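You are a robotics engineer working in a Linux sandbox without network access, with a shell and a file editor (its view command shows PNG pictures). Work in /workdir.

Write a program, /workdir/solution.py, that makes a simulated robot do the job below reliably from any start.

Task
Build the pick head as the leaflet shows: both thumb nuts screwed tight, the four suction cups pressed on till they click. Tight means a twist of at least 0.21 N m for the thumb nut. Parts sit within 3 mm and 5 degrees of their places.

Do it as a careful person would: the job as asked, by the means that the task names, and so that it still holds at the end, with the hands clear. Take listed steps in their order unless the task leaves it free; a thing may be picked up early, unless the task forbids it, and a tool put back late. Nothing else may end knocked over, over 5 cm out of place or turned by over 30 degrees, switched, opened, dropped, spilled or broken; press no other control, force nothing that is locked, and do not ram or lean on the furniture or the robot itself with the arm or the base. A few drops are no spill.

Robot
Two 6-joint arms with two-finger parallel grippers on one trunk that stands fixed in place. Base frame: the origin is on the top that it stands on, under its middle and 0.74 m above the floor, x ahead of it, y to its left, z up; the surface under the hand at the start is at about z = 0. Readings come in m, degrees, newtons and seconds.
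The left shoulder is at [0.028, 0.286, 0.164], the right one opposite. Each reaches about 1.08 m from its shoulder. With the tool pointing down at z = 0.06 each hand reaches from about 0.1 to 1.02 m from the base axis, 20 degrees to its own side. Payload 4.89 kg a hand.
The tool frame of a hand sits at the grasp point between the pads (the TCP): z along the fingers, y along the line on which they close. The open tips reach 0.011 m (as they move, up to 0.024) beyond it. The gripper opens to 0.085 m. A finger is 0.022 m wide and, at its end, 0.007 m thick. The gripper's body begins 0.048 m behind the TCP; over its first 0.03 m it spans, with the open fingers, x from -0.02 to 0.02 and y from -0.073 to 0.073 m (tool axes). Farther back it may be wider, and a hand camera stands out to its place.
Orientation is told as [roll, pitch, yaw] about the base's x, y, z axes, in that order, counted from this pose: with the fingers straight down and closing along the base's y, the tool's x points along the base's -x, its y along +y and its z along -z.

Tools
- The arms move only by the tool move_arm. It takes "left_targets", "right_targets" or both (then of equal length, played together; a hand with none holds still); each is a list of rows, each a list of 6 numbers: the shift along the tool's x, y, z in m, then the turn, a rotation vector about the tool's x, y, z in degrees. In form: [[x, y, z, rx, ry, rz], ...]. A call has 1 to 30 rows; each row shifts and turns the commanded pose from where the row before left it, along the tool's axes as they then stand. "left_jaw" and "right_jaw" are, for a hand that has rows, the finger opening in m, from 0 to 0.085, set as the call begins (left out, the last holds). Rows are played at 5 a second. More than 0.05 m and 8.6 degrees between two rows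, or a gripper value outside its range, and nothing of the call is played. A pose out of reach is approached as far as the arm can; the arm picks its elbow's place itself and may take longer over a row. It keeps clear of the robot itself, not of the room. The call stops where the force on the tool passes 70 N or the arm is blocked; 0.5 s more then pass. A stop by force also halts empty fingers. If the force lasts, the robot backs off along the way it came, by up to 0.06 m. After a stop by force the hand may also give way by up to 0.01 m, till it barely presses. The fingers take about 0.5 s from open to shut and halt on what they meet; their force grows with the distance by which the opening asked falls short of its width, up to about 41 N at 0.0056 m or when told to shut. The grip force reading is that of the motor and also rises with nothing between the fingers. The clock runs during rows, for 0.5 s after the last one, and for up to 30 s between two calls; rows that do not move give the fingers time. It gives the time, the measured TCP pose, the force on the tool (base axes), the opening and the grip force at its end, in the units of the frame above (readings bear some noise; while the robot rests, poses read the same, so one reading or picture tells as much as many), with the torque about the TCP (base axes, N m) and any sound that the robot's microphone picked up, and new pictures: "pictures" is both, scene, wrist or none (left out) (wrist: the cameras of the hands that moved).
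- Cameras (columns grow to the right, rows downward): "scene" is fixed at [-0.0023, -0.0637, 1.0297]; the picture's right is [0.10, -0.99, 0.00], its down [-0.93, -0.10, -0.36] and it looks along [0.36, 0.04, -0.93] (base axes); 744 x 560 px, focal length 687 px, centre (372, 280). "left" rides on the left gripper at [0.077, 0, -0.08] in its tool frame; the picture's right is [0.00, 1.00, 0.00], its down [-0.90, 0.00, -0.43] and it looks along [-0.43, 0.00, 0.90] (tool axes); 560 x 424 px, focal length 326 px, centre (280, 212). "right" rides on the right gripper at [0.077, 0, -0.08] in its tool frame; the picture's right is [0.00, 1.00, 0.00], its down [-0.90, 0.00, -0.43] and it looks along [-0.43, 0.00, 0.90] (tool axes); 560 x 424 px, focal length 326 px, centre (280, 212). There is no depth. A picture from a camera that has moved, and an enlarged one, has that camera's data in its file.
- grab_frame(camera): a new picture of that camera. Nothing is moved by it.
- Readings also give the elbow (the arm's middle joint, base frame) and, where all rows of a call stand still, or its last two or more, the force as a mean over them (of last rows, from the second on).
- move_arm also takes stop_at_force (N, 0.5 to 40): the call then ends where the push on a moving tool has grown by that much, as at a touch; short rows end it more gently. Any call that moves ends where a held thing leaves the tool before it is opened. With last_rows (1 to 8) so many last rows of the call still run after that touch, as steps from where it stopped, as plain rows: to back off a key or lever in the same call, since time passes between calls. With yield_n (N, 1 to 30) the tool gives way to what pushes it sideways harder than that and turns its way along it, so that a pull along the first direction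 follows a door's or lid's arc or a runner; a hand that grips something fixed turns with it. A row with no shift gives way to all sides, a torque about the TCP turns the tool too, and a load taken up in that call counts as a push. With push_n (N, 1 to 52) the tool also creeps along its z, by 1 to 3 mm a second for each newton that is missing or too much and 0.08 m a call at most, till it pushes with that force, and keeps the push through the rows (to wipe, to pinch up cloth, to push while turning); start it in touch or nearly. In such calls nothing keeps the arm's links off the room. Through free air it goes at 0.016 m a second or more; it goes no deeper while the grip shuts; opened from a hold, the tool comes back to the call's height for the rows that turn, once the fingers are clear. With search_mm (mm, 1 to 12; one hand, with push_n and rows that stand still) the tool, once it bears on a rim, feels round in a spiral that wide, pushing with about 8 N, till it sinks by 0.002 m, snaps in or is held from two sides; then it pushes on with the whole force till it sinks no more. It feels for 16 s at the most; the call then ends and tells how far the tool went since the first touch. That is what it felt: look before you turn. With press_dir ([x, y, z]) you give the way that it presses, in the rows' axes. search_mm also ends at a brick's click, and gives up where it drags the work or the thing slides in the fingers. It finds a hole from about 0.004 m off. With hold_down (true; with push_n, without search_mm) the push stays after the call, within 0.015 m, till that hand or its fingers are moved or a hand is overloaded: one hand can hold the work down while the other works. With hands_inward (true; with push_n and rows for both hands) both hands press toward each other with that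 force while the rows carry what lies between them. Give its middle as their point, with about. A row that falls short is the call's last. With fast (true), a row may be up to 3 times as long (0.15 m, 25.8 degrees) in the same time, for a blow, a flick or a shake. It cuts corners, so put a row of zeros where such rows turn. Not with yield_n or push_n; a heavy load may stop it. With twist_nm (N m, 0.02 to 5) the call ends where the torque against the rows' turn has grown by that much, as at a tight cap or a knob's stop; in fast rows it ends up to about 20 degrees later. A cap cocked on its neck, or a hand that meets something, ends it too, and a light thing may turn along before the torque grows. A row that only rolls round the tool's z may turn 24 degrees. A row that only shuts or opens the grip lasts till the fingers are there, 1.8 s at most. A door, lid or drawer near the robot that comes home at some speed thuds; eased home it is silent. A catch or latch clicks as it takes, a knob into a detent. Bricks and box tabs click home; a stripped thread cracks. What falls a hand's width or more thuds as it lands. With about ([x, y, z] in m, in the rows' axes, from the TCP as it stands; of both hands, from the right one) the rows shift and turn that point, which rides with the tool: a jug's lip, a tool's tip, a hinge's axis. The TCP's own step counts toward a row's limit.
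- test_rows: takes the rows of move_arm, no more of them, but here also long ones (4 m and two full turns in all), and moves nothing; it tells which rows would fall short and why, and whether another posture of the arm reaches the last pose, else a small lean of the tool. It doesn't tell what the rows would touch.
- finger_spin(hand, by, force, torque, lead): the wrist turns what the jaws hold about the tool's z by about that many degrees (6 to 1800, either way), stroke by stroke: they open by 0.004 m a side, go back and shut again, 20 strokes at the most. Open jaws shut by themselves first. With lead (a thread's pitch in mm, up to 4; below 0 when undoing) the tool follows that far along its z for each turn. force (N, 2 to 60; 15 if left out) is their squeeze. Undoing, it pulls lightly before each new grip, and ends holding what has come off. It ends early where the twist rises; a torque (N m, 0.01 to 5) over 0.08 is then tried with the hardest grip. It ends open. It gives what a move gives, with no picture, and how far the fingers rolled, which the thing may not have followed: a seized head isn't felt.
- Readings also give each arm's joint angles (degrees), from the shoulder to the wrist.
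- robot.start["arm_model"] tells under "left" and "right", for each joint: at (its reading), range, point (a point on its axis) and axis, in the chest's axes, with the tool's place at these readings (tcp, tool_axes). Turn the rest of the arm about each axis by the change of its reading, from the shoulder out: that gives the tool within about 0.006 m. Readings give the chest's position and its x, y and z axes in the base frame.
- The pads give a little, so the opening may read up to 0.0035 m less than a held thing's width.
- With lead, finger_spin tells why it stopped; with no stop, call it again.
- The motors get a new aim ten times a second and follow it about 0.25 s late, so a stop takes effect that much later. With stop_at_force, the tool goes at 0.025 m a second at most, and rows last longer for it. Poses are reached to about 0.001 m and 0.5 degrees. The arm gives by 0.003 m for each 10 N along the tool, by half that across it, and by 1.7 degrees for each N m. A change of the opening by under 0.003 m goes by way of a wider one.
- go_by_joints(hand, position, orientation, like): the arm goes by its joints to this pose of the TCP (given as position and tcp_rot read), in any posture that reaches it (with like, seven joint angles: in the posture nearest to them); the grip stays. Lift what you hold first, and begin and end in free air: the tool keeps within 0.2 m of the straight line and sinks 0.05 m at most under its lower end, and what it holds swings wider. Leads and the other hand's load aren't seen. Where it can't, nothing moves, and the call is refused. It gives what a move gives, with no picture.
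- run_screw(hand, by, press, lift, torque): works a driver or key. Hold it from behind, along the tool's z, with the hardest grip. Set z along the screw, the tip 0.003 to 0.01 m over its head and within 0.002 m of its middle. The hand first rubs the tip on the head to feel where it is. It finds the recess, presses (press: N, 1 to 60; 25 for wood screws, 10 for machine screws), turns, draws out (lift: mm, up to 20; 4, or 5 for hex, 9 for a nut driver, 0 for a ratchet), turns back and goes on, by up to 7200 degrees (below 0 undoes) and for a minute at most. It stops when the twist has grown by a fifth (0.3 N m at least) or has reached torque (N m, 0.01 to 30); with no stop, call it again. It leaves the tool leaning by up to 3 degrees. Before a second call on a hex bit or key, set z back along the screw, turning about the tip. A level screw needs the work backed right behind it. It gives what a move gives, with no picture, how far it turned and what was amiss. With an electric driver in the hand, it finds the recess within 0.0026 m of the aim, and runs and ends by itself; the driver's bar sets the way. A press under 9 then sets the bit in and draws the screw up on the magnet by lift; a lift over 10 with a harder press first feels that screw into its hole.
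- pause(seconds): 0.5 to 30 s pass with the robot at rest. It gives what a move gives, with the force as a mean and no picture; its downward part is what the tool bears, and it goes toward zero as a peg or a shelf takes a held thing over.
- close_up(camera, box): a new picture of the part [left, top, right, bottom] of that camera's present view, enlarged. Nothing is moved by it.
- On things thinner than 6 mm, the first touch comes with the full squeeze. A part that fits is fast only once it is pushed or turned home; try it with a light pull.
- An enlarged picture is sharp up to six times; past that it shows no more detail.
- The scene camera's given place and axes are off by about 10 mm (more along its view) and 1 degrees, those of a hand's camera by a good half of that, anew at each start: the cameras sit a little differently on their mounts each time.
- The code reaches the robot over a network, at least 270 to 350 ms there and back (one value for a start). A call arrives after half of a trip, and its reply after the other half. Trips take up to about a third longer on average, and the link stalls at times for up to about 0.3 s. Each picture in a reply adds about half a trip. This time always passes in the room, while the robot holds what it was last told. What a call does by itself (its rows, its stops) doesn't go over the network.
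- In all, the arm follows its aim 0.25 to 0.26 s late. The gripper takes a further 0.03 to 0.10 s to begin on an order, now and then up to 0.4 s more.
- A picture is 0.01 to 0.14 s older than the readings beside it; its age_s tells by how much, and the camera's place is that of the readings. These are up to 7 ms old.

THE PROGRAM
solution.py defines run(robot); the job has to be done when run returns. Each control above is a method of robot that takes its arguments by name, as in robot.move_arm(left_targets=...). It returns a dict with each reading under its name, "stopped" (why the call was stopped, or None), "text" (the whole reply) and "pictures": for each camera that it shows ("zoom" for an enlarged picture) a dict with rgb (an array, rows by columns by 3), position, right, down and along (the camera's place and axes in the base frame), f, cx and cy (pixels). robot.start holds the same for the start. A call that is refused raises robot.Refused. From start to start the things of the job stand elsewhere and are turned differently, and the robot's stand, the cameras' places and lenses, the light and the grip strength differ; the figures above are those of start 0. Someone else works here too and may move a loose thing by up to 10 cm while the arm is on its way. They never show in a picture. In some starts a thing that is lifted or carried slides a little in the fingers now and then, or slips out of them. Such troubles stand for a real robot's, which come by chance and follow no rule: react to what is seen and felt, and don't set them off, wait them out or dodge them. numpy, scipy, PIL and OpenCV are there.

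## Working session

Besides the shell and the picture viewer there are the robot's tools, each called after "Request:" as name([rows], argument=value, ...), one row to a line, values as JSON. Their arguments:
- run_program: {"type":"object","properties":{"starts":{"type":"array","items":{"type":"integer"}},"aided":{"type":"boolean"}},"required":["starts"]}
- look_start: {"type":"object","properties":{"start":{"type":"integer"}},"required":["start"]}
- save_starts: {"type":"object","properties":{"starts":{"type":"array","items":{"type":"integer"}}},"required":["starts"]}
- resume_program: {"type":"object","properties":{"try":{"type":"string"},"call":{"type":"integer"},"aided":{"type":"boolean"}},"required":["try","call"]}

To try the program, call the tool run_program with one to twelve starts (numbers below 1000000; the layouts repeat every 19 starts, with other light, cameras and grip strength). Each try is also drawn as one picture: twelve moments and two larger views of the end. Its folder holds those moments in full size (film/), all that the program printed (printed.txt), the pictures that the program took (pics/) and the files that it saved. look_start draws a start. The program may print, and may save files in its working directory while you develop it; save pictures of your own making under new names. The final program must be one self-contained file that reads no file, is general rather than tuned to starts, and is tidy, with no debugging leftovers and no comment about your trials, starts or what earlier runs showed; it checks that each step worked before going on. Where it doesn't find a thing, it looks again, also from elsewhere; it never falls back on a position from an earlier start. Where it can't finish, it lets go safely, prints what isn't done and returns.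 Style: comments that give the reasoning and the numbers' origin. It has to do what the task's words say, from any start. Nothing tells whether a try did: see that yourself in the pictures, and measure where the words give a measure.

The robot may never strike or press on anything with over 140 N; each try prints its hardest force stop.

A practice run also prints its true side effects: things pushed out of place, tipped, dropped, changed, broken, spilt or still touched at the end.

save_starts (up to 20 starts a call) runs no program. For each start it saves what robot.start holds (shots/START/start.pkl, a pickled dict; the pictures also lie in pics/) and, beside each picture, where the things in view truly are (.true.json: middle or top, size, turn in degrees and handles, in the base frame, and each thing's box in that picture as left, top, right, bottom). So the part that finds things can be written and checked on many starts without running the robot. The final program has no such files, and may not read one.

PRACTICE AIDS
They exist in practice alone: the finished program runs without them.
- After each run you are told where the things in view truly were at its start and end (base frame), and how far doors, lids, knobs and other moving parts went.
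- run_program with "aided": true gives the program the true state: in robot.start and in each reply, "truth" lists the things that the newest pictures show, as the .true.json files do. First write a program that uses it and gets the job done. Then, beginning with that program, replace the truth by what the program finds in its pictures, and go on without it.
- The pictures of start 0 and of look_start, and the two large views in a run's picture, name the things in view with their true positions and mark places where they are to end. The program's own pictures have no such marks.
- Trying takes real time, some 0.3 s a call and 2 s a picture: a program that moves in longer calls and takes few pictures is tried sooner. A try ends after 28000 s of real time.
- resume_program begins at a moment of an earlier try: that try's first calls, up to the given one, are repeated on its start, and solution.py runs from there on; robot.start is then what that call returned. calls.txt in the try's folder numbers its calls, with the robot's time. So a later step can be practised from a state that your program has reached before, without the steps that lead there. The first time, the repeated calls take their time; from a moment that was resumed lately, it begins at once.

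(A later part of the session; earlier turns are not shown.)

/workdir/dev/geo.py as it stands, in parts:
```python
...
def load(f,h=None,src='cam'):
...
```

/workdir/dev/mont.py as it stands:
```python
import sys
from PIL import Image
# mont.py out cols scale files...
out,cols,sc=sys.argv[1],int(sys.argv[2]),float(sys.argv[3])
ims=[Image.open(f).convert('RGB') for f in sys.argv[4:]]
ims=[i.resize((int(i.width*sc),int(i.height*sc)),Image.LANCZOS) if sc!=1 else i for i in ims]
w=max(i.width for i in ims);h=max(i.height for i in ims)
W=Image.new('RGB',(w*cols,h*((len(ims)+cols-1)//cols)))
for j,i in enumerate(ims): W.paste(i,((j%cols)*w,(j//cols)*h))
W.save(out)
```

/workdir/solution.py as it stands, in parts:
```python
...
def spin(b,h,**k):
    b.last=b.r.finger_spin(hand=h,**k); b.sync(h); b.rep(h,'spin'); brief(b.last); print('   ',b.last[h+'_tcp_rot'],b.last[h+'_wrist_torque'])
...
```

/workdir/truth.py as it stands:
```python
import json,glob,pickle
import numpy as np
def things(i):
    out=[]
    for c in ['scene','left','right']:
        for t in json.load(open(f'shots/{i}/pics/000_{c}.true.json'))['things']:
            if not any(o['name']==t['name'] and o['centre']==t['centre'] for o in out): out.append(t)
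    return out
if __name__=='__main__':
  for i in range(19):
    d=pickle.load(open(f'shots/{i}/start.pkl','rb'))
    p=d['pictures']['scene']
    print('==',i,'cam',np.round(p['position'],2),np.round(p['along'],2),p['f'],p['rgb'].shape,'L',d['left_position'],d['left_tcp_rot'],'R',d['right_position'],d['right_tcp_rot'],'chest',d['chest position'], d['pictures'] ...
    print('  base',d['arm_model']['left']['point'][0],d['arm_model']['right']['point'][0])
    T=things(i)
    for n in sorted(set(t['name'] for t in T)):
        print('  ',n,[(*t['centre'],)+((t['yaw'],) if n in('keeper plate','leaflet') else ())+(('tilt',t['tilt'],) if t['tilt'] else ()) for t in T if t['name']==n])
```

Request:
run_program(starts=[0], aided=true)

```text
start 0: the program ran to its end; ended at 286 s after 59 calls; force stops 0; side effects: none; picture: runs/006_start0/film.png
truly, at the start (base frame, m): guide bush middle [0.195, 0.002, 0.014], turned 56.0 degrees; nozzle stem middle [0.228, 0.29, 0.029], turned -147.0 degrees; guide bush middle [0.178, 0.147, 0.014], turned -33.0 degrees; nozzle stem middle [0.5, 0.159, 0.029], turned 69.0 degrees; guide bush middle [0.303, 0.293, 0.014], turned 41.0 degrees; nozzle stem middle [0.114, 0.036, 0.029], turned 57.0 degrees; guide bush middle [0.45, 0.153, 0.014], turned -39.0 degrees; nozzle stem middle [0.395, 0.142, 0.029], turned -65.0 degrees; keeper plate middle [0.409, -0.023, 0.018], turned -81.0 degrees; suction cup middle [0.425, -0.208, 0.009], turned -87.0 degrees; suction cup middle [0.417, -0.247, 0.009], turned 72.0 degrees; suction cup middle [0.35, -0.049, 0.009], turned -101.0 degrees; suction cup middle [0.377, -0.175, 0.009], turned 146.0 degrees; thumb nut middle [0.201, -0.318, 0.007], turned -75.0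 degrees; thumb nut middle [0.425, -0.375, 0.007], turned 33.0 degrees; leaflet middle [0.616, -0.109, 0.133], turned -94.0 degrees
truly, at the end (base frame, m): guide bush middle [0.195, 0.002, 0.014], turned 56.0 degrees; nozzle stem middle [0.228, 0.29, 0.029], turned -147.0 degrees; guide bush middle [0.178, 0.147, 0.014], turned -33.0 degrees; nozzle stem middle [0.5, 0.159, 0.029], turned 69.0 degrees; guide bush middle [0.303, 0.293, 0.014], turned 41.0 degrees; nozzle stem middle [0.114, 0.036, 0.029], turned 57.0 degrees; guide bush middle [0.45, 0.153, 0.014], turned -39.0 degrees; nozzle stem middle [0.395, 0.142, 0.029], turned -65.0 degrees; keeper plate middle [0.279, -0.095, 0.053], turned -89.0 degrees; suction cup middle [0.417, -0.247, 0.009], turned 72.0 degrees; suction cup middle [0.35, -0.049, 0.009], turned -101.0 degrees; suction cup middle [0.377, -0.175, 0.009], turned 146.0 degrees; thumb nut middle [0.201, -0.318, 0.007], turned -75.0 degrees; thumb nut middle [0.278, 0.005, 0.064], turned 106.0 degrees; pick head body middle [0.279, -0.095, 0.035], turned -89.0 degrees; nozzle rack middle [0.295, 0.15, 0.016], turned -90.0 degrees
: 'thumb nut', 'centre': [0.279, 0.005, 0.07], 'size': [0.028, 0.028, 0.014], 'yaw': 133.0, 'tilt': 0, 'foot_top_z': [0.063, 0.077]}]
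spin right [0.2787 0.0048 0.0876] err [0. 0. 0.] [0. 0. 0.] F [0.4, -0.2, 0.5] op 0.0412 0.1 t 194.8 None
   TEXT ['fingers rolled: 1090.0', 'strokes: 7']
    [0.9, -0.4, -101.3] [0.01, -0.02, -0.01]
[{'name': 'thumb nut', 'centre': [0.201, -0.318, 0.007], 'size': [0.028, 0.028, 0.014], 'yaw': -75.0, 'tilt': 0, 'foot_top_z': [0.0, 0.014]}, {'name': 'thumb nut', 'centre': [0.279, 0.005, 0.066], 'size': [0.028, 0.028, 0.014], 'yaw': 123.0, 'tilt': 0, 'foot_top_z': [0.059, 0.073]}]
spin right [0.2778 0.0052 0.086 ] err [0. 0. 0.] [0. 0. 0.] F [-0.4, -0.3, -0.1] op 0.0412 0.1 t 260.2 the twist at the wrist rose to the torque asked for
   TEXT ['fingers rolled: 723.0', 'strokes: 7', 'stopped: the twist at the wrist rose to the torque asked for']
    [-0.7, 0.0, 60.7] [0.0, 0.03, -0.03]
[{'name': 'thumb nut', 'centre': [0.201, -0.318, 0.007], 'size': [0.028, 0.028, 0.014], 'yaw': -75.0, 'tilt': 0, 'foot_top_z': [0.0, 0.014]}, {'name': 'thumb nut', 'centre': [0.278, 0.005, 0.064], 'size': [0.028, 0.028, 0.014], 'yaw': 106.0, 'tilt': 0, 'foot_top_z': [0.057, 0.071]}]
spin right [0.2776 0.0053 0.0859] err [0. 0. 0.] [0. 0. 0.] F [0.8, 0.1, -0.5] op 0.0412 0.0 t 272.2 the twist at the wrist rose to the torque asked for
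   TEXT ['fingers rolled: 1.0', 'strokes: 2', 'stopped: the twist at the wrist rose to the torque asked for']
    [-0.5, 0.0, 58.8] [0.04, 0.02, 0.02]
[{'name': 'thumb nut', 'centre': [0.201, -0.318, 0.007], 'size': [0.028, 0.028, 0.014], 'yaw': -75.0, 'tilt': 0, 'foot_top_z': [0.0, 0.014]}, {'name': 'thumb nut', 'centre': [0.278, 0.005, 0.064], 'size': [0.028, 0.028, 0.014], 'yaw': 106.0, 'tilt': 0, 'foot_top_z': [0.057, 0.071]}]
spin right [0.2775 0.0054 0.086 ] err [0. 0. 0.] [0. 0. 0.] F [0.3, 0.1, 0.2] op 0.0412 0.1 t 283.9 the twist at the wrist rose to the torque asked for
   TEXT ['fingers rolled: 1.0', 'strokes: 2', 'stopped: the twist at the wrist rose to the torque asked for']
    [-0.3, 0.1, 58.6] [0.01, 0.01, 0.01]
[{'name': 'thumb nut', 'centre': [0.201, -0.318, 0.007], 'size': [0.028, 0.028, 0.014], 'yaw': -75.0, 'tilt': 0, 'foot_top_z': [0.0, 0.014]}, {'name': 'thumb nut', 'centre': [0.278, 0.005, 0.064], 'size': [0.028, 0.028, 0.014], 'yaw': 106.0, 'tilt': 0, 'foot_top_z': [0.057, 0.071]}]
go right [0.28  0.005 0.2  ] err [-1.1  0.7  0.8] [-0.1  0.1  0.3] F [-0.5, -0.1, -0.2] op 0.0412 0.1 t 286.2 None
```

```bash
cd /workdir/runs/006_start0; grep -vE "^go .*None$" printed.txt | cut -c1-230 | sed 's/err \[0. 0. 0.\] \[0. 0. 0.\]//' | head -50;  python3 /workdir/dev/mont.py /workdir/pics/m.png 3 0.9 g1_right.png g2_right.png pole_right.png peg_right.png rack_left.png nut_low_zoom.png
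```

```text
go right [ 0.28   -0.095   0.0683] err [-0.8  0.9 15.7] [-0.4  0.  -0.4] F [0.6, 1.6, -1.9] op 0.03 41.0 t 56.0 stopped in row 8 (right hand): the force on the tool changed by as much as was asked; the commanded pose now lies on t
   TEXT ["stopped in row 8 (right hand): the force on the tool changed by as much as was asked; the commanded pose now lies on the row's line, as far along as the tool got"]
  left 12.7
raw right [ 0.28   -0.0949  0.0697]  F [-0.3, -0.6, 1.1] op 0.03 40.8 t 60.3 stopped in row 3 (right hand): it sank and bears again, or is held from two sides; the commanded pose is now the measured one
   TEXT ['the right tool went since the first touch: [0.0007, -0.0003, -0.0052]', 'stopped in row 3 (right hand): it sank and bears again, or is held from two sides; the commanded pose is now the measured one']
   torque [-0.01, 0.03, -0.09]
  left -1.6
raw right [ 0.28   -0.0948  0.0696]  F [0.7, -0.6, 0.6] op 0.0445 0.1 t 61.5 None
   torque [0.0, -0.01, 0.01]
[0.425, -0.375, 0.007]
   TEXT ["left hand out of reach, approached as far as the arm can: row 4 (row 4: the arm can't take that pose from this posture; short by 0.005 m and 2.0 degrees)"]
go right [0.28   0.005  0.0865] err [-0.6  0.5  6.5] [ 0.  -0.1  0.1] F [-0.2, 0.4, 0.2] op 0.0273 40.2 t 100.5 stopped in row 6 (right hand): the force on the tool changed by as much as was asked; the commanded pose now lies on t
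   TEXT ["stopped in row 6 (right hand): the force on the tool changed by as much as was asked; the commanded pose now lies on the row's line, as far along as the tool got"]
nut bottom 0.0665
raw right [0.2795 0.0053 0.0928]  F [-0.8, 0.8, 0.1] op 0.0273 40.5 t 105.7 stopped in row 3 (right hand): it sank and bears again, or is held from two sides; the commanded pose is now the measured one
   TEXT ['the right tool went since the first touch: [0.0001, -0.0003, -0.0002]', 'stopped in row 3 (right hand): it sank and bears again, or is held from two sides; the commanded pose is now the measured one']
   torque [0.04, -0.04, 0.02]
nut bottom 0.0663
[{'name': 'thumb nut', 'centre': [0.201, -0.318, 0.007], 'size': [0.028, 0.028, 0.014], 'yaw': -75.0, 'tilt': 0, 'foot_top_z': [0.0, 0.014]}, {'name': 'thumb nut', 'centre': [0.279, 0.005, 0.071], 'size': [0.028, 0.028, 0.014], 'y
spin right [0.2792 0.0044 0.0914]  F [-0.4, 0.7, -0.7] op 0.0412 0.2 t 125.1 None
   TEXT ['fingers rolled: 360.0', 'strokes: 3']
    [-0.1, 0.2, -91.0] [0.01, 0.0, 0.02]
[{'name': 'thumb nut', 'centre': [0.201, -0.318, 0.007], 'size': [0.028, 0.028, 0.014], 'yaw': -75.0, 'tilt': 0, 'foot_top_z': [0.0, 0.014]}, {'name': 'thumb nut', 'centre': [0.279, 0.005, 0.07], 'size': [0.028, 0.028, 0.014], 'ya
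spin right [0.2787 0.0048 0.0876]  F [0.4, -0.2, 0.5] op 0.0412 0.1 t 194.8 None
   TEXT ['fingers rolled: 1090.0', 'strokes: 7']
    [0.9, -0.4, -101.3] [0.01, -0.02, -0.01]
[{'name': 'thumb nut', 'centre': [0.201, -0.318, 0.007], 'size': [0.028, 0.028, 0.014], 'yaw': -75.0, 'tilt': 0, 'foot_top_z': [0.0, 0.014]}, {'name': 'thumb nut', 'centre': [0.279, 0.005, 0.066], 'size': [0.028, 0.028, 0.014], 'y
spin right [0.2778 0.0052 0.086 ]  F [-0.4, -0.3, -0.1] op 0.0412 0.1 t 260.2 the twist at the wrist rose to the torque asked for
   TEXT ['fingers rolled: 723.0', 'strokes: 7', 'stopped: the twist at the wrist rose to the torque asked for']
    [-0.7, 0.0, 60.7] [0.0, 0.03, -0.03]
[{'name': 'thumb nut', 'centre': [0.201, -0.318, 0.007], 'size': [0.028, 0.028, 0.014], 'yaw': -75.0, 'tilt': 0, 'foot_top_z': [0.0, 0.014]}, {'name': 'thumb nut', 'centre': [0.278, 0.005, 0.064], 'size': [0.028, 0.028, 0.014], 'y
spin right [0.2776 0.0053 0.0859]  F [0.8, 0.1, -0.5] op 0.0412 0.0 t 272.2 the twist at the wrist rose to the torque asked for
   TEXT ['fingers rolled: 1.0', 'strokes: 2', 'stopped: the twist at the wrist rose to the torque asked for']
    [-0.5, 0.0, 58.8] [0.04, 0.02, 0.02]
[{'name': 'thumb nut', 'centre': [0.201, -0.318, 0.007], 'size': [0.028, 0.028, 0.014], 'yaw': -75.0, 'tilt': 0, 'foot_top_z': [0.0, 0.014]}, {'name': 'thumb nut', 'centre': [0.278, 0.005, 0.064], 'size': [0.028, 0.028, 0.014], 'y
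spin right [0.2775 0.0054 0.086 ]  F [0.3, 0.1, 0.2] op 0.0412 0.1 t 283.9 the twist at the wrist rose to the torque asked for
   TEXT ['fingers rolled: 1.0', 'strokes: 2', 'stopped: the twist at the wrist rose to the torque asked for']
    [-0.3, 0.1, 58.6] [0.01, 0.01, 0.01]
[{'name': 'thumb nut', 'centre': [0.201, -0.318, 0.007], 'size': [0.028, 0.028, 0.014], 'yaw': -75.0, 'tilt': 0, 'foot_top_z': [0.0, 0.014]}, {'name': 'thumb nut', 'centre': [0.278, 0.005, 0.064], 'size': [0.028, 0.028, 0.014], 'y
```

View /workdir/pics/m.png

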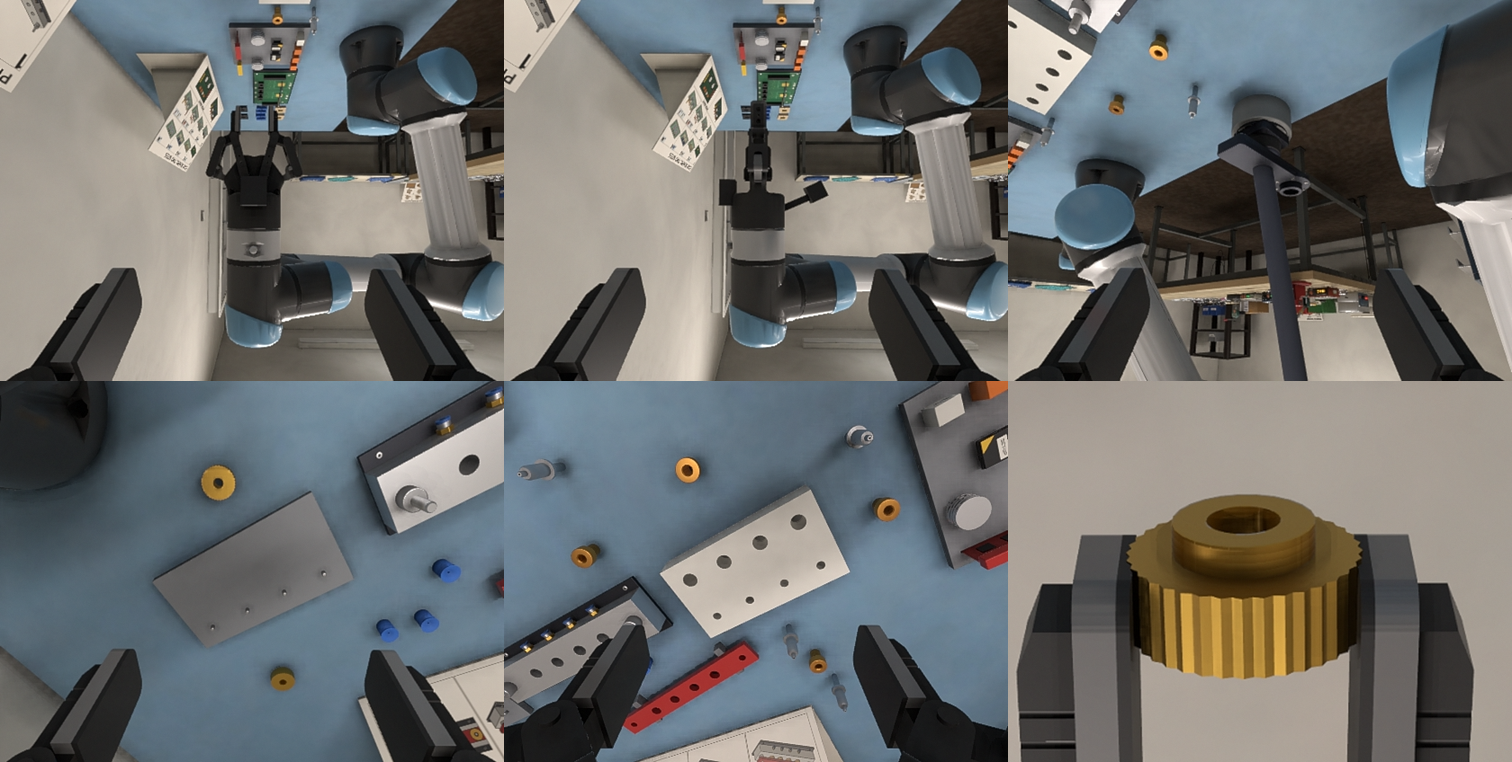

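```bash
cd /workdir/runs/006_start0; ls -l --time-style=full-iso *.pkl | awk '{print $7,$9}' | sort | cut -c1-8,19-; grep -h -A3 -E '"(pick head body|plate rest|peg board|nozzle rack)"' /dev/null; cd /workdir; python3 - <<'E'
from truth import things
seen=set()
for i in range(19):
    for t in things(i):
        if t['name'] not in seen: seen.add(t['name']); print({k:v for k,v in t.items() if k!='box'})
E
```

```text
18:44:07 g1.pkl
18:44:11 g2.pkl
18:44:11 g2r.pkl
18:44:21 pole.pkl
18:44:28 peg.pkl
18:44:31 rack.pkl
18:45:05 p2.pkl
18:45:05 p2r.pkl
18:45:29 nut_hand.pkl
18:45:37 nut_side.pkl
18:45:37 nut_side_r.pkl
18:45:41 nut_low.pkl
18:45:41 nut_low_r.pkl
18:45:57 n1.pkl
18:46:13 n1b.pkl
18:46:41 n2.pkl
18:48:16 n30.pkl
18:49:54 n31.pkl
18:50:13 n32.pkl
18:50:32 n33.pkl
{'name': 'guide bush', 'centre': [0.195, 0.002, 0.014], 'size': [0.022, 0.021, 0.027], 'yaw': 56.0, 'tilt': 0, 'foot_top_z': [0.0, 0.027]}
{'name': 'nozzle stem', 'centre': [0.228, 0.29, 0.029], 'size': [0.018, 0.018, 0.058], 'yaw': -147.0, 'tilt': 0, 'foot_top_z': [0.0, 0.059]}
{'name': 'keeper plate', 'centre': [0.409, -0.023, 0.018], 'size': [0.23, 0.03, 0.008], 'yaw': -81.0, 'tilt': 0, 'foot_top_z': [0.014, 0.022]}
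{'name': 'suction cup', 'centre': [0.425, -0.208, 0.009], 'size': [0.017, 0.017, 0.018], 'yaw': -87.0, 'tilt': 0, 'foot_top_z': [0.0, 0.018]}
{'name': 'thumb nut', 'centre': [0.201, -0.318, 0.007], 'size': [0.028, 0.028, 0.014], 'yaw': -75.0, 'tilt': 0, 'foot_top_z': [0.0, 0.014]}
{'name': 'leaflet', 'centre': [0.616, -0.109, 0.133], 'size': [0.42, 0.193, 0.265], 'yaw': -94.0, 'tilt': 0, 'foot_top_z': [0.0, 0.265]}
{'name': 'red plug-in card', 'centre': [0.39, 0.478, 0.028], 'size': [0.012, 0.056, 0.047], 'yaw': 0.0, 'tilt': 2, 'foot_top_z': [0.004, 0.051]}
{'name': 'plate rest', 'centre': [0.369, 0.042, 0.007], 'size': [0.164, 0.05, 0.014], 'yaw': -79.0, 'tilt': 0, 'foot_top_z': [0.0, 0.014]}
{'name': 'pick head body', 'centre': [0.23, 0.005, 0.035], 'size': [0.23, 0.078, 0.071], 'yaw': -90.0, 'tilt': 0, 'foot_top_z': [0.0, 0.071]}
{'name': 'peg board', 'centre': [0.295, -0.54, 0.008], 'size': [0.172, 0.096, 0.016], 'yaw': -90.0, 'tilt': 0, 'foot_top_z': [0.0, 0.016]}
{'name': 'nozzle rack', 'centre': [0.295, -0.05, 0.016], 'size': [0.172, 0.096, 0.032], 'yaw': -90.0, 'tilt': 0, 'foot_top_z': [0.0, 0.032]}
{'name': 'yellow plug-in card', 'centre': [0.34, 0.562, 0.028], 'size': [0.012, 0.056, 0.047], 'yaw': 0.0, 'tilt': 2, 'foot_top_z': [0.004, 0.051]}
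```

```bash
mkdir -p /workdir/src; cd /workdir
cat > src/10_base.py <<'E'
"""Builds the four-nozzle pick head in the leaflet's order.

Four guide bushes go into the body's bores, four stems into the bushes, the
keeper plate over stems and studs, two thumb nuts onto the studs (screwed
tight) and four suction cups onto the stems (pressed till they click).

Everything is found with the two hand cameras, by matching the edges of shape
models. The cameras are first calibrated on the body. Each part is looked at
just before it is gripped, measured in the fingers before it is fitted, and
looked at again afterwards. Lengths are in metres, except in the shape tables
(millimetres); a pose is a 4 x 4 matrix in the base frame.
"""
import functools
import itertools
import math
from dataclasses import dataclass

import cv2
import numpy as np
from scipy import ndimage
from scipy.spatial.transform import Rotation

MM = 0.001
X, Y, UP = np.eye(3)


class Setback(Exception):
    """One attempt went wrong; looking again and retrying may help."""


class GiveUp(Exception):
    """The job can't be carried on."""


# ------------------------------------------------------------------ geometry

def unit(v):
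    return v / np.maximum(np.linalg.norm(v, axis=-1, keepdims=True), 1e-12)


def frame(rotation=np.eye(3), place=(0, 0, 0)):
    pose = np.eye(4)
    pose[:3, :3], pose[:3, 3] = rotation, place
    return pose


def turn(axis, degrees):
    return Rotation.from_rotvec(unit(np.asarray(axis, float)) * math.radians(degrees)).as_matrix()


def rotvec(rotation):
    return Rotation.from_matrix(rotation).as_rotvec()


def align(a, b):
    """The smallest rotation that takes direction a to direction b."""
    return Rotation.align_vectors([b], [a])[0].as_matrix()


def angle(a, b):
    return math.degrees(math.acos(np.clip(unit(a) @ unit(b), -1, 1)))


def shifted(pose, shift):
    moved = pose.copy()
    moved[..., :3, 3] += shift
    return moved


def nudged(pose, step):
    """The pose moved by step = (shift, rotation vector about its own origin)."""
    return frame(Rotation.from_rotvec(step[3:]).as_matrix() @ pose[:3, :3], pose[:3, 3] + step[:3])


def difference(pose, reference):
    """The step that nudges the reference onto the pose."""
    return np.r_[pose[:3, 3] - reference[:3, 3], rotvec(pose[:3, :3] @ reference[:3, :3].T)]


def carry(pose, points):
    """Points given in a frame (or a stack of frames), in the frame's parent."""
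    return np.asarray(points) @ np.swapaxes(pose[..., :3, :3], -1, -2) + (
        pose[:3, 3] if pose.ndim == 2 else pose[..., None, :3, 3])


def grid(*axes):
    return np.array(list(itertools.product(*axes)), float)


def span(reach, step):
    """Values from -reach to reach, with 0 among them."""
    count = int(round(reach / step))
    return np.arange(-count, count + 1) * step


E
cat > src/30_arm.py <<'E'
# ------------------------------------------------------------ the robot's shape

FINGERS_DOWN = np.diag([-1.0, 1.0, -1.0])  # the tool's axes when its angles read zero
# The hand camera's nominal place; its axes are the picture's right, down and along.
CAMERA = frame(turn(Y, -25.5) @ turn(UP, 90), (0.077, 0, -0.08))
WIDE_OPEN = 0.085
PAD_HALF_WIDTH = 0.011


def tool_axes(roll, pitch, yaw):
    return Rotation.from_euler("xyz", [roll, pitch, yaw], degrees=True).as_matrix() @ FINGERS_DOWN


def tip_reach(jaw):
    """How far the tips lie beyond the TCP: they swing on 57 mm links, 11 mm out when open."""
    return math.sqrt(0.05715 ** 2 - (jaw / 2 - 0.0049) ** 2) - 0.0323


def chain(a, b, radius, count):
    """Spheres (x, y, z, radius) from a to b; the ends may be stacks of points."""
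    share = np.linspace(0, 1, count)[:, None]
    centres = np.asarray(a, float)[..., None, :] * (1 - share) + np.asarray(b, float)[..., None, :] * share
    return np.concatenate([centres, np.full(centres.shape[:-1] + (1,), radius)], -1)


def carry_spheres(pose, spheres):
    centres = carry(pose, spheres[:, :3])
    return np.concatenate([centres, np.broadcast_to(spheres[:, 3:], centres.shape[:-1] + (1,))], -1)


def sphere_gap(a, b):
    """Smallest gap between two (stacks of) sets of spheres."""
    between = np.linalg.norm(a[..., :, None, :3] - b[..., None, :, :3], axis=-1)
    return (between - a[..., :, None, 3] - b[..., None, :, 3]).min((-1, -2))


@functools.lru_cache(maxsize=None)
def hand_spheres(jaw, margin=None):
    """The gripper in the tool frame, after the data sheet and side views of it.

    With a margin, the fingers are given as exact surface points, widened
    sideways by that margin; without, as coarse spheres for free travel.
    """
    tip, half = tip_reach(jaw), jaw / 2
    parts = [chain((0, 0, -0.065), (0, 0, -0.085), 0.024, 2),
             chain((0, 0, -0.115), (0, 0, -0.145), 0.040, 2),
             chain((0.05, 0, -0.120), (0.083, 0, -0.105), 0.024, 2),  # camera on its stalk
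             chain((-0.042, 0, -0.100), (-0.042, 0, -0.115), 0.021, 2)]  # connector box
    for side in (-1, 1):
        knuckle = (0, side * (0.047 + jaw / 10), -0.072)
        parts += [chain((0, side * (half + 0.010), tip - 0.050), knuckle, 0.015, 5),
                  chain((0, side * (half + 0.004), tip - 0.058), (0, side * 0.015, -0.066), 0.020, 3),
                  chain(knuckle, (0, side * 0.025, -0.088), 0.018, 3)]
        if margin is None:
            parts.append(chain((0, side * (half + 0.006), tip - 0.008),
                               (0, side * (half + 0.006), tip - 0.04), 0.013, 4))
            continue
        wide = PAD_HALF_WIDTH + margin
        pad = grid(np.linspace(-wide, wide, 7), side * (half + np.array([0, 0.007 + margin])),
                   tip - np.array([0, 4, 9, 15, 22, 30, 38]) * MM)
        back = grid(np.linspace(-wide + 0.002, wide - 0.002, 5), [side * (half + 0.0135 + margin)],
                    tip - np.array([7, 12, 18, 26, 34, 42]) * MM)
        parts += [np.c_[points, np.zeros(len(points))] for points in (pad, back)]
    spheres = np.vstack(parts)
    spheres[spheres[:, 3] > 0, 3] += margin or 0
    return spheres


# The robot's own mast between the arms: foot, bracket and pole.
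MAST = np.vstack([chain((0, 0, 0.01), (0, 0, 0.05), 0.05, 2),
                  chain((-0.04, 0, 0.115), (0.035, 0, 0.115), 0.032, 3),
                  chain((0, 0, 0.14), (0, 0, 0.86), 0.02, 25)])


class Linkage:
    """Kinematics of one arm, elbow up. The left arm is the right one's mirror image."""

    # Link lengths, as the distances between the axes in robot.start["arm_model"].
    UPPER, FORE, ASIDE, WRIST, HAND = 0.425, 0.392, 0.134, 0.100, 0.242

    def __init__(self, name, start):
        model = start["arm_model"][name]
        self.side = 1 if name == "right" else -1
        self.base = np.add(model["point"][0], start["chest position"])
        limits = np.radians(np.delete(model["range"], 2, axis=0))  # the third entry is no joint
        self.limits = limits + np.radians([1.0, -1.0])

    def _plane(self, swing):
        cos, sin, zero = np.cos(swing), np.sin(swing), np.zeros_like(swing)
        return np.stack([cos, self.side * sin, zero], -1), np.stack([-sin, self.side * cos, zero], -1)

    def _skeleton(self, q):
        out, across = self._plane(q[..., 0])
        lift, bend, tip, sway = (q[..., i, None] for i in range(1, 5))
        elbow = self.base + self.UPPER * (np.sin(lift) * out + np.cos(lift) * UP)
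        wrist = elbow + self.FORE * (np.sin(lift + bend) * out + np.cos(lift + bend) * UP)
        lean = lift + bend - tip
        link = np.cos(lean) * out - np.sin(lean) * UP
        z = np.cos(sway) * across - np.sin(sway) * (np.sin(lean) * out + np.cos(lean) * UP)
        return across, elbow, wrist, link, z

    def forward(self, q):
        across, _, wrist, link, z = self._skeleton(q)
        x = -np.cos(q[..., 5:]) * link - self.side * np.sin(q[..., 5:]) * np.cross(z, link)
        place = wrist + self.ASIDE * across + self.WRIST * link + self.HAND * z
        pose = np.zeros(q.shape[:-1] + (4, 4))
        pose[..., :3, :], pose[..., 3, 3] = np.stack([x, np.cross(z, x), z, place], -1), 1
        return pose

    def inverse(self, pose):
        """Joint angles for (a stack of) tool poses, and whether the arm can take them."""
        x, z = pose[..., :3, 0], pose[..., :3, 2]
        centre = pose[..., :3, 3] - self.HAND * z - self.base
        radius = np.hypot(centre[..., 0], centre[..., 1])
        swing = (np.arctan2(self.side * centre[..., 1], centre[..., 0])
                 - np.arcsin(self.ASIDE / np.maximum(radius, self.ASIDE)))
        out, across = self._plane(swing)
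        sway = np.arccos(np.clip((z * across).sum(-1), -1, 1))
        lean = np.arctan2(-(z * out).sum(-1), -z[..., 2])
        link = np.cos(lean)[..., None] * out - np.sin(lean)[..., None] * UP
        wrist = centre - self.WRIST * link
        ahead, above = (wrist * out).sum(-1), wrist[..., 2]
        cos_bend = (ahead ** 2 + above ** 2 - self.UPPER ** 2 - self.FORE ** 2) / (2 * self.UPPER * self.FORE)
        bend = np.arccos(np.clip(cos_bend, -1, 1))
        lift = np.arctan2(ahead, above) - np.arctan2(self.FORE * np.sin(bend),
                                                     self.UPPER + self.FORE * np.cos(bend))
        roll = self.side * np.arctan2(-(x * np.cross(z, link)).sum(-1), -(x * link).sum(-1))
        q = np.stack([swing, lift, bend, lift + bend - lean, sway, roll], -1)
        # The last three terms keep clear of the singular postures of shoulder, elbow and wrist.
        able = (((q > self.limits[:, 0]) & (q < self.limits[:, 1])).all(-1)
                & (radius > self.ASIDE + 0.015) & (cos_bend < 0.97) & (np.sin(sway) > 0.3))
        return q, able

    def spheres(self, q):
        """The links as spheres: (pedestal to elbow, forearm, wrist)."""
        across, elbow, wrist, link, z = self._skeleton(q)
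        base = np.broadcast_to(self.base, across.shape)
        corner = wrist + self.ASIDE * across
        centre = corner + self.WRIST * link
        root = [chain(base - 0.15 * UP, base - 0.12 * UP, 0.072, 2),
                chain(base - 0.08 * UP, base + 0.01 * UP, 0.062, 3),
                chain(base + 0.04 * across, base + 0.15 * across, 0.062, 4),
                chain(base + 0.138 * across, elbow + 0.138 * across, 0.055, 12),
                chain(elbow + 0.02 * across, elbow + 0.15 * across, 0.06, 4)]
        hand = [chain(wrist - 0.005 * across, corner, 0.042, 5),
                chain(corner - 0.015 * link, centre, 0.042, 4),
                chain(centre - 0.02 * z, centre + 0.08 * z, 0.042, 4)]
        return (np.concatenate(root, -2), chain(elbow + 0.007 * across, wrist + 0.007 * across, 0.043, 12),
                np.concatenate(hand, -2))

    def all_spheres(self, q, jaw):
        return np.concatenate([*self.spheres(q), carry_spheres(self.forward(q), hand_spheres(jaw))], -2)

    def own_gap(self, q, jaw):
        """How far the moving links stay from this arm's other links and from the mast."""
        root, fore, wrist = self.spheres(q)
        gripper = carry_spheres(self.forward(q), hand_spheres(jaw))
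        hand = np.concatenate([wrist, gripper], -2)
        return np.min([sphere_gap(hand, root), sphere_gap(gripper, fore),
                       sphere_gap(np.concatenate([root, fore, hand], -2), MAST)], axis=0)


E
cat > dev/build.sh <<'E'
#!/bin/bash
cd /workdir; cat src/*.py > solution.py; for t in "$@"; do cat "$t" >> solution.py; done; python3 -m py_compile solution.py; rm -rf __pycache__
E
chmod +x dev/build.sh
cat > dev/tail_reach.py <<'E'
def run(robot):
    import pickle,time,re
    t00=time.time()
    L={h:Linkage(h,robot.start) for h in('left','right')}
    last=robot.start
    def pose(h): return frame(tool_axes(*last[h+'_tcp_rot']),last[h+'_position'])
    def joints(h): return np.radians(np.delete(last[h+'_joint angles'],2))
    def rows(T,poses):
        out=[]
        for P in poses:
            d=np.linalg.inv(T)@P; out.append([*map(float,d[:3,3]),*map(float,np.degrees(rotvec(d[:3,:3])))]); T=P
        return out
    def goq(h,q):
        nonlocal last
        r=rows(pose(h),L[h].forward(np.linspace(joints(h),q,31)[1:]))
        last=robot.move_arm(**{h+'_targets':r,h+'_jaw':0.04}); print(h,np.degrees(q).round(),last[h+'_joint angles'],last['stopped'],'short' in last['text'])
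    for h in L:
        print(h,difference(L[h].forward(joints(h)),pose(h)).round(4),np.degrees(L[h].inverse(pose(h))[0]).round(1))
        last=robot.move_arm(**{h+'_targets':[[0,0,-0.03,0,0,0]]*3})
    park=np.radians([0,-15,50,35,90,0])
    for h in L: goq(h,park)
    rng=np.random.default_rng(int(robot.start['left_position'][0]*1e4)); out=[]
    for h,o in(('left','right'),('right','left')):
        home=L[h].inverse(frame(FINGERS_DOWN,[0.4,-0.2*L[h].side,0.3]))[0]; goq(h,home)
        other=L[o].all_spheres(joints(o),0.04); n=0
        while n<110:
            c=[L[h].base,L[o].base,np.zeros(3)][n%3]; a=rng.uniform(-2,2); r=rng.uniform(0.06,0.3)
            tilt=rng.choice([0,0,25]); R=turn([*rng.normal(size=2),0],tilt)@tool_axes(0,0,rng.uniform(-180,180))
            T=frame(R,[c[0]+r*np.cos(a),c[1]+r*np.sin(a),rng.choice([0.03,0.05,0.1])])
            q,ok=L[h].inverse(T)
            if not ok: continue
            Q=np.linspace(joints(h),q,25)[1:]
            g1=L[h].own_gap(Q,0.04); g2=sphere_gap(L[h].all_spheres(Q,0.04),other); g=np.minimum(g1,g2)
            if not -0.03<g[-1]<0.04 or g[:-1].min()<g[-1]: continue
            rep=robot.test_rows(**{h+'_targets':rows(pose(h),L[h].forward(Q))})
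            out.append((h,n%3,q,joints(o),g1[-1],g2[-1],rep['text'])); n+=1
        goq(h,park)
    pickle.dump(out,open('reach.pkl','wb')); print('real',t00,time.time())
E
dev/build.sh dev/tail_reach.py
```

```text
(no output)
```

Request:
run_program(starts=[0,5,4])

```text
start 0: the program ran to its end; ended at 132 s after 228 calls; force stops 0; side effects: none; picture: runs/007_start0/film.png
truly, at the start (base frame, m): guide bush middle [0.195, 0.002, 0.014], turned 56.0 degrees; nozzle stem middle [0.228, 0.29, 0.029], turned -147.0 degrees; guide bush middle [0.178, 0.147, 0.014], turned -33.0 degrees; nozzle stem middle [0.5, 0.159, 0.029], turned 69.0 degrees; guide bush middle [0.303, 0.293, 0.014], turned 41.0 degrees; nozzle stem middle [0.114, 0.036, 0.029], turned 57.0 degrees; guide bush middle [0.45, 0.153, 0.014], turned -39.0 degrees; nozzle stem middle [0.395, 0.142, 0.029], turned -65.0 degrees; keeper plate middle [0.409, -0.023, 0.018], turned -81.0 degrees; suction cup middle [0.425, -0.208, 0.009], turned -87.0 degrees; suction cup middle [0.417, -0.247, 0.009], turned 72.0 degrees; suction cup middle [0.35, -0.049, 0.009], turned -101.0 degrees; suction cup middle [0.377, -0.175, 0.009], turned 146.0 degrees; thumb nut middle [0.201, -0.318, 0.007], turned -75.0 degrees; thumb nut middle [0.425, -0.375, 0.007], turned 33.0 degrees; leaflet middle [0.616, -0.109, 0.133], turned -94.0 degrees
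truly, at the end (base frame, m): guide bush middle [0.195, 0.002, 0.014], turned 56.0 degrees; nozzle stem middle [0.228, 0.29, 0.029], turned -147.0 degrees; guide bush middle [0.178, 0.147, 0.014], turned -33.0 degrees; nozzle stem middle [0.5, 0.159, 0.029], turned 69.0 degrees; guide bush middle [0.303, 0.293, 0.014], turned 41.0 degrees; nozzle stem middle [0.114, 0.036, 0.029], turned 57.0 degrees; guide bush middle [0.45, 0.153, 0.014], turned -39.0 degrees; nozzle stem middle [0.395, 0.142, 0.029], turned -65.0 degrees; keeper plate middle [0.409, -0.023, 0.018], turned -81.0 degrees; suction cup middle [0.425, -0.208, 0.009], turned -87.0 degrees; suction cup middle [0.417, -0.247, 0.009], turned 72.0 degrees; suction cup middle [0.35, -0.049, 0.009], turned -101.0 degrees; suction cup middle [0.377, -0.175, 0.009], turned 146.0 degrees; thumb nut middle [0.201, -0.318, 0.007], turned -75.0 degrees; thumb nut middle [0.425, -0.375, 0.007], turned 33.0 degrees
left [ 0.0001  0.0003 -0.0003 -0.      0.      0.    ] [13.2  3.6 86.2 89.8 90.  13.2]
right [ 0.0001  0.0006  0.0003  0.0001 -0.0017  0.    ] [  2.9  -6.4 102.2  95.8  90.    2.9]
left [  0. -15.  50.  35.  90.   0.] [-0.2, -15.2, 0.0, 50.3, 35.1, 90.0, -0.2] None False
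right [  0. -15.  50.  35.  90.   0.] [0.6, -15.0, 0.0, 50.2, 35.3, 90.0, 0.6] None False
left [ 14. -15. 110.  95.  90.  14.] [13.5, -14.9, 0.0, 109.6, 94.7, 90.0, 13.5] None False
left [  0. -15.  50.  35.  90.   0.] [0.1, -15.1, 0.0, 50.1, 35.1, 90.0, 0.1] None False
right [ 14. -15. 110.  95.  90.  14.] [13.7, -14.7, 0.0, 109.4, 94.7, 90.0, 13.7] None False
right [  0. -15.  50.  35.  90.   0.] [-0.6, -15.2, 0.0, 50.0, 34.9, 90.0, -0.6] None False
real 1797879408.883484 1797879599.8527143

start 5: the program ran to its end; ended at 155 s after 228 calls; force stops 0; side effects: none; picture: runs/007_start5/film.png
truly, at the start (base frame, m): guide bush middle [0.374, 0.034, 0.014], turned 97.0 degrees; nozzle stem middle [0.126, 0.037, 0.029], turned -29.0 degrees; guide bush middle [0.419, -0.071, 0.014], turned -164.0 degrees; nozzle stem middle [0.396, 0.108, 0.029], turned 35.0 degrees; guide bush middle [0.396, -0.135, 0.014], turned 36.0 degrees; guide bush middle [0.451, -0.266, 0.014], turned -177.0 degrees; nozzle stem middle [0.139, -0.132, 0.029], turned -91.0 degrees; keeper plate middle [0.4, -0.295, 0.018], turned -90.0 degrees; suction cup middle [0.358, -0.4, 0.009], turned 167.0 degrees; suction cup middle [0.322, -0.438, 0.009], turned -127.0 degrees; suction cup middle [0.134, -0.556, 0.009], turned -34.0 degrees; suction cup middle [0.399, -0.499, 0.009], turned -164.0 degrees; thumb nut middle [0.301, -0.712, 0.007], turned 146.0 degrees; thumb nut middle [0.449, -0.459, 0.007], turned -69.0 degrees; peg board middle [0.295, -0.54, 0.008], turned -90.0 degrees; nozzle rack middle [0.295, -0.05, 0.016], turned -90.0 degrees
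truly, at the end (base frame, m): guide bush middle [0.374, 0.034, 0.014], turned 97.0 degrees; nozzle stem middle [0.126, 0.037, 0.029], turned -29.0 degrees; guide bush middle [0.419, -0.071, 0.014], turned -164.0 degrees; nozzle stem middle [0.396, 0.108, 0.029], turned 35.0 degrees; guide bush middle [0.396, -0.135, 0.014], turned 36.0 degrees; guide bush middle [0.451, -0.266, 0.014], turned -177.0 degrees; nozzle stem middle [0.139, -0.132, 0.029], turned -91.0 degrees; keeper plate middle [0.4, -0.295, 0.018], turned -90.0 degrees; suction cup middle [0.358, -0.4, 0.009], turned 167.0 degrees; suction cup middle [0.322, -0.438, 0.009], turned -127.0 degrees; suction cup middle [0.134, -0.556, 0.009], turned -34.0 degrees; suction cup middle [0.399, -0.499, 0.009], turned -164.0 degrees; thumb nut middle [0.301, -0.712, 0.007], turned 146.0 degrees; thumb nut middle [0.449, -0.459, 0.007], turned -69.0 degrees
left [ 0.0005 -0.     -0.     -0.      0.      0.0017] [37.7  3.7 85.5 89.2 90.  37.7]
right [-0.0002 -0.     -0.0003 -0.     -0.     -0.    ] [-99.1 -37.7 123.9  86.2  90.  -99.1]
left [  0. -15.  50.  35.  90.   0.] [-0.2, -15.3, 0.0, 50.4, 35.2, 90.0, -0.2] None False
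right [  0. -15.  50.  35.  90.   0.] [-0.1, -15.6, 0.0, 50.9, 35.5, 90.1, -0.1] None False
left [ 14. -15. 110.  95.  90.  14.] [13.5, -14.8, 0.0, 109.6, 94.8, 90.0, 13.5] None False
left [  0. -15.  50.  35.  90.   0.] [0.4, -15.0, 0.0, 50.3, 35.4, 90.0, 0.5] None False
right [ 14. -15. 110.  95.  90.  14.] [13.6, -14.9, 0.0, 109.7, 94.9, 90.0, 13.6] None False
right [  0. -15.  50.  35.  90.   0.] [-0.2, -15.0, 0.0, 49.7, 34.9, 89.9, -0.2] None False
real 1797879408.9056354 1797879606.5669303

start 4: the program ran to its end; ended at 142 s after 228 calls; force stops 0; side effects: none; picture: runs/007_start4/film.png
truly, at the start (base frame, m): nozzle stem middle [0.321, 0.206, 0.029], turned -152.0 degrees; guide bush middle [0.148, 0.012, 0.014], turned 131.0 degrees; nozzle stem middle [0.364, 0.297, 0.008], turned 121.0 degrees; guide bush middle [0.351, 0.247, 0.014], turned 104.0 degrees; nozzle stem middle [0.343, 0.402, 0.029], turned -180.0 degrees; nozzle stem middle [0.139, 0.101, 0.029], turned -26.0 degrees; keeper plate middle [0.369, 0.042, 0.018], turned -79.0 degrees; suction cup middle [0.11, -0.163, 0.009], turned -123.0 degrees; suction cup middle [0.145, -0.118, 0.009], turned 62.0 degrees; suction cup middle [0.314, -0.108, 0.009], turned 128.0 degrees; suction cup middle [0.371, -0.15, 0.009], turned -63.0 degrees; thumb nut middle [0.065, -0.278, 0.007], turned 41.0 degrees; thumb nut middle [0.117, -0.233, 0.007], turned -95.0 degrees; leaflet middle [0.554, 0.027, 0.133], turned -89.0 degrees; plate rest middle [0.369, 0.042, 0.007], turned -79.0 degrees; pick head body middle [0.23, 0.005, 0.035], turned -90.0 degrees
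truly, at the end (base frame, m): guide bush middle [0.17, 0.288, 0.014], turned -99.0 degrees; nozzle stem middle [0.321, 0.206, 0.029], turned -152.0 degrees; guide bush middle [0.148, 0.012, 0.014], turned 131.0 degrees; nozzle stem middle [0.364, 0.297, 0.008], turned 121.0 degrees; guide bush middle [0.351, 0.247, 0.014], turned 104.0 degrees; nozzle stem middle [0.343, 0.402, 0.029], turned -180.0 degrees; guide bush middle [0.212, 0.368, 0.014], turned 20.0 degrees; nozzle stem middle [0.139, 0.101, 0.029], turned -26.0 degrees; keeper plate middle [0.369, 0.042, 0.018], turned -79.0 degrees; suction cup middle [0.11, -0.163, 0.009], turned -123.0 degrees; suction cup middle [0.145, -0.118, 0.009], turned 62.0 degrees; suction cup middle [0.314, -0.108, 0.009], turned 128.0 degrees; suction cup middle [0.371, -0.15, 0.009], turned -63.0 degrees; thumb nut middle [0.117, -0.233, 0.007], turned -95.0 degrees
left [ 0.0001  0.0002 -0.0003 -0.     -0.     -0.    ] [-27.2  -8.8  97.8  89.   90.  -27.2]
right [ 0.     -0.0006 -0.      0.      0.     -0.0017] [34.9 15.1 84.2 99.3 90.  34.8]
left [  0. -15.  50.  35.  90.   0.] [-0.2, -15.3, 0.0, 50.2, 35.1, 90.0, -0.2] None False
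right [  0. -15.  50.  35.  90.   0.] [-0.3, -15.3, 0.0, 50.7, 35.6, 89.8, -0.4] None False
left [ 14. -15. 110.  95.  90.  14.] [13.7, -14.8, 0.0, 109.3, 94.5, 90.0, 13.7] None False
left [  0. -15.  50.  35.  90.   0.] [-0.2, -15.2, 0.0, 50.1, 35.0, 90.0, -0.2] None False
right [ 14. -15. 110.  95.  90.  14.] [13.7, -14.8, 0.0, 109.5, 94.5, 90.4, 13.6] None False
right [  0. -15.  50.  35.  90.   0.] [-0.6, -15.0, 0.0, 49.8, 34.8, 89.9, -0.7] None False
real 1797879408.9289107 1797879608.887868
```

```bash
cd /workdir; ls runs; cat > dev/t5.py <<'E'
import pickle,glob,re,numpy as np,collections
D=sum([pickle.load(open(f,'rb')) for f in glob.glob('/workdir/runs/*/reach.pkl')],[])
print(collections.Counter(re.sub(r'[-\d.]+','#',d[-1])[:150] for d in D).most_common(8))
for k in range(3):
    g=np.array([min(d[4],d[5]) for d in D if d[1]==k])*1000; ok=np.array(['every row' in d[-1] for d in D if d[1]==k])
    print(k,[(b,int(ok[(g>=b)&(g<b+5)].sum()),int(((g>=b)&(g<b+5)).sum())) for b in range(-30,40,5)])
E
python3 dev/t5.py
```

```text
002_start0
003_start0
004_start0
005_start0
006_start0
007_start0
007_start4
007_start5
[('every row is in reach', 329), ("right hand would fall short: row # (row #: the arm would meet the robot's body; short by # m and # degrees; no clear posture reaches the last pose fro", 47), ("left hand would fall short: row # (row #: the arm would meet the robot's body; short by # m and # degrees; no clear posture reaches the last pose from", 34), ("left hand would fall short: row #, # (row #: the arm would meet the robot's body; short by # m and # degrees; no clear posture reaches the last pose f", 33), ("right hand would fall short: row #, # (row #: the arm would meet the robot's body; short by # m and # degrees; no clear posture reaches the last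 pose ", 33), ('right hand would fall short: row # (row #: the arm would meet the other arm; short by # m and # degrees; no clear posture reaches the last pose from h', 31), ('left hand would fall short: row #, # (row #: the arm would meet the other arm; short by # m and # degrees; no clear posture reaches the last pose from', 29), ('left hand would fall short: row # (row #: the arm would meet the other arm; short by # m and # degrees; no clear posture reaches the last pose from he', 24)]
0 [(-30, 0, 9), (-25, 0, 5), (-20, 1, 13), (-15, 0, 9), (-10, 0, 10), (-5, 0, 7), (0, 0, 9), (5, 0, 22), (10, 4, 23), (15, 8, 30), (20, 3, 20), (25, 14, 26), (30, 11, 13), (35, 26, 26)]
1 [(-30, 4, 21), (-25, 6, 23), (-20, 8, 22), (-15, 5, 12), (-10, 6, 22), (-5, 7, 19), (0, 5, 16), (5, 7, 16), (10, 12, 15), (15, 6, 8), (20, 13, 13), (25, 13, 13), (30, 8, 8), (35, 14, 14)]
2 [(-30, 8, 16), (-25, 12, 20), (-20, 11, 19), (-15, 6, 11), (-10, 10, 16), (-5, 11, 13), (0, 13, 17), (5, 7, 14), (10, 8, 11), (15, 6, 12), (20, 13, 20), (25, 10, 13), (30, 14, 15), (35, 19, 19)]
```

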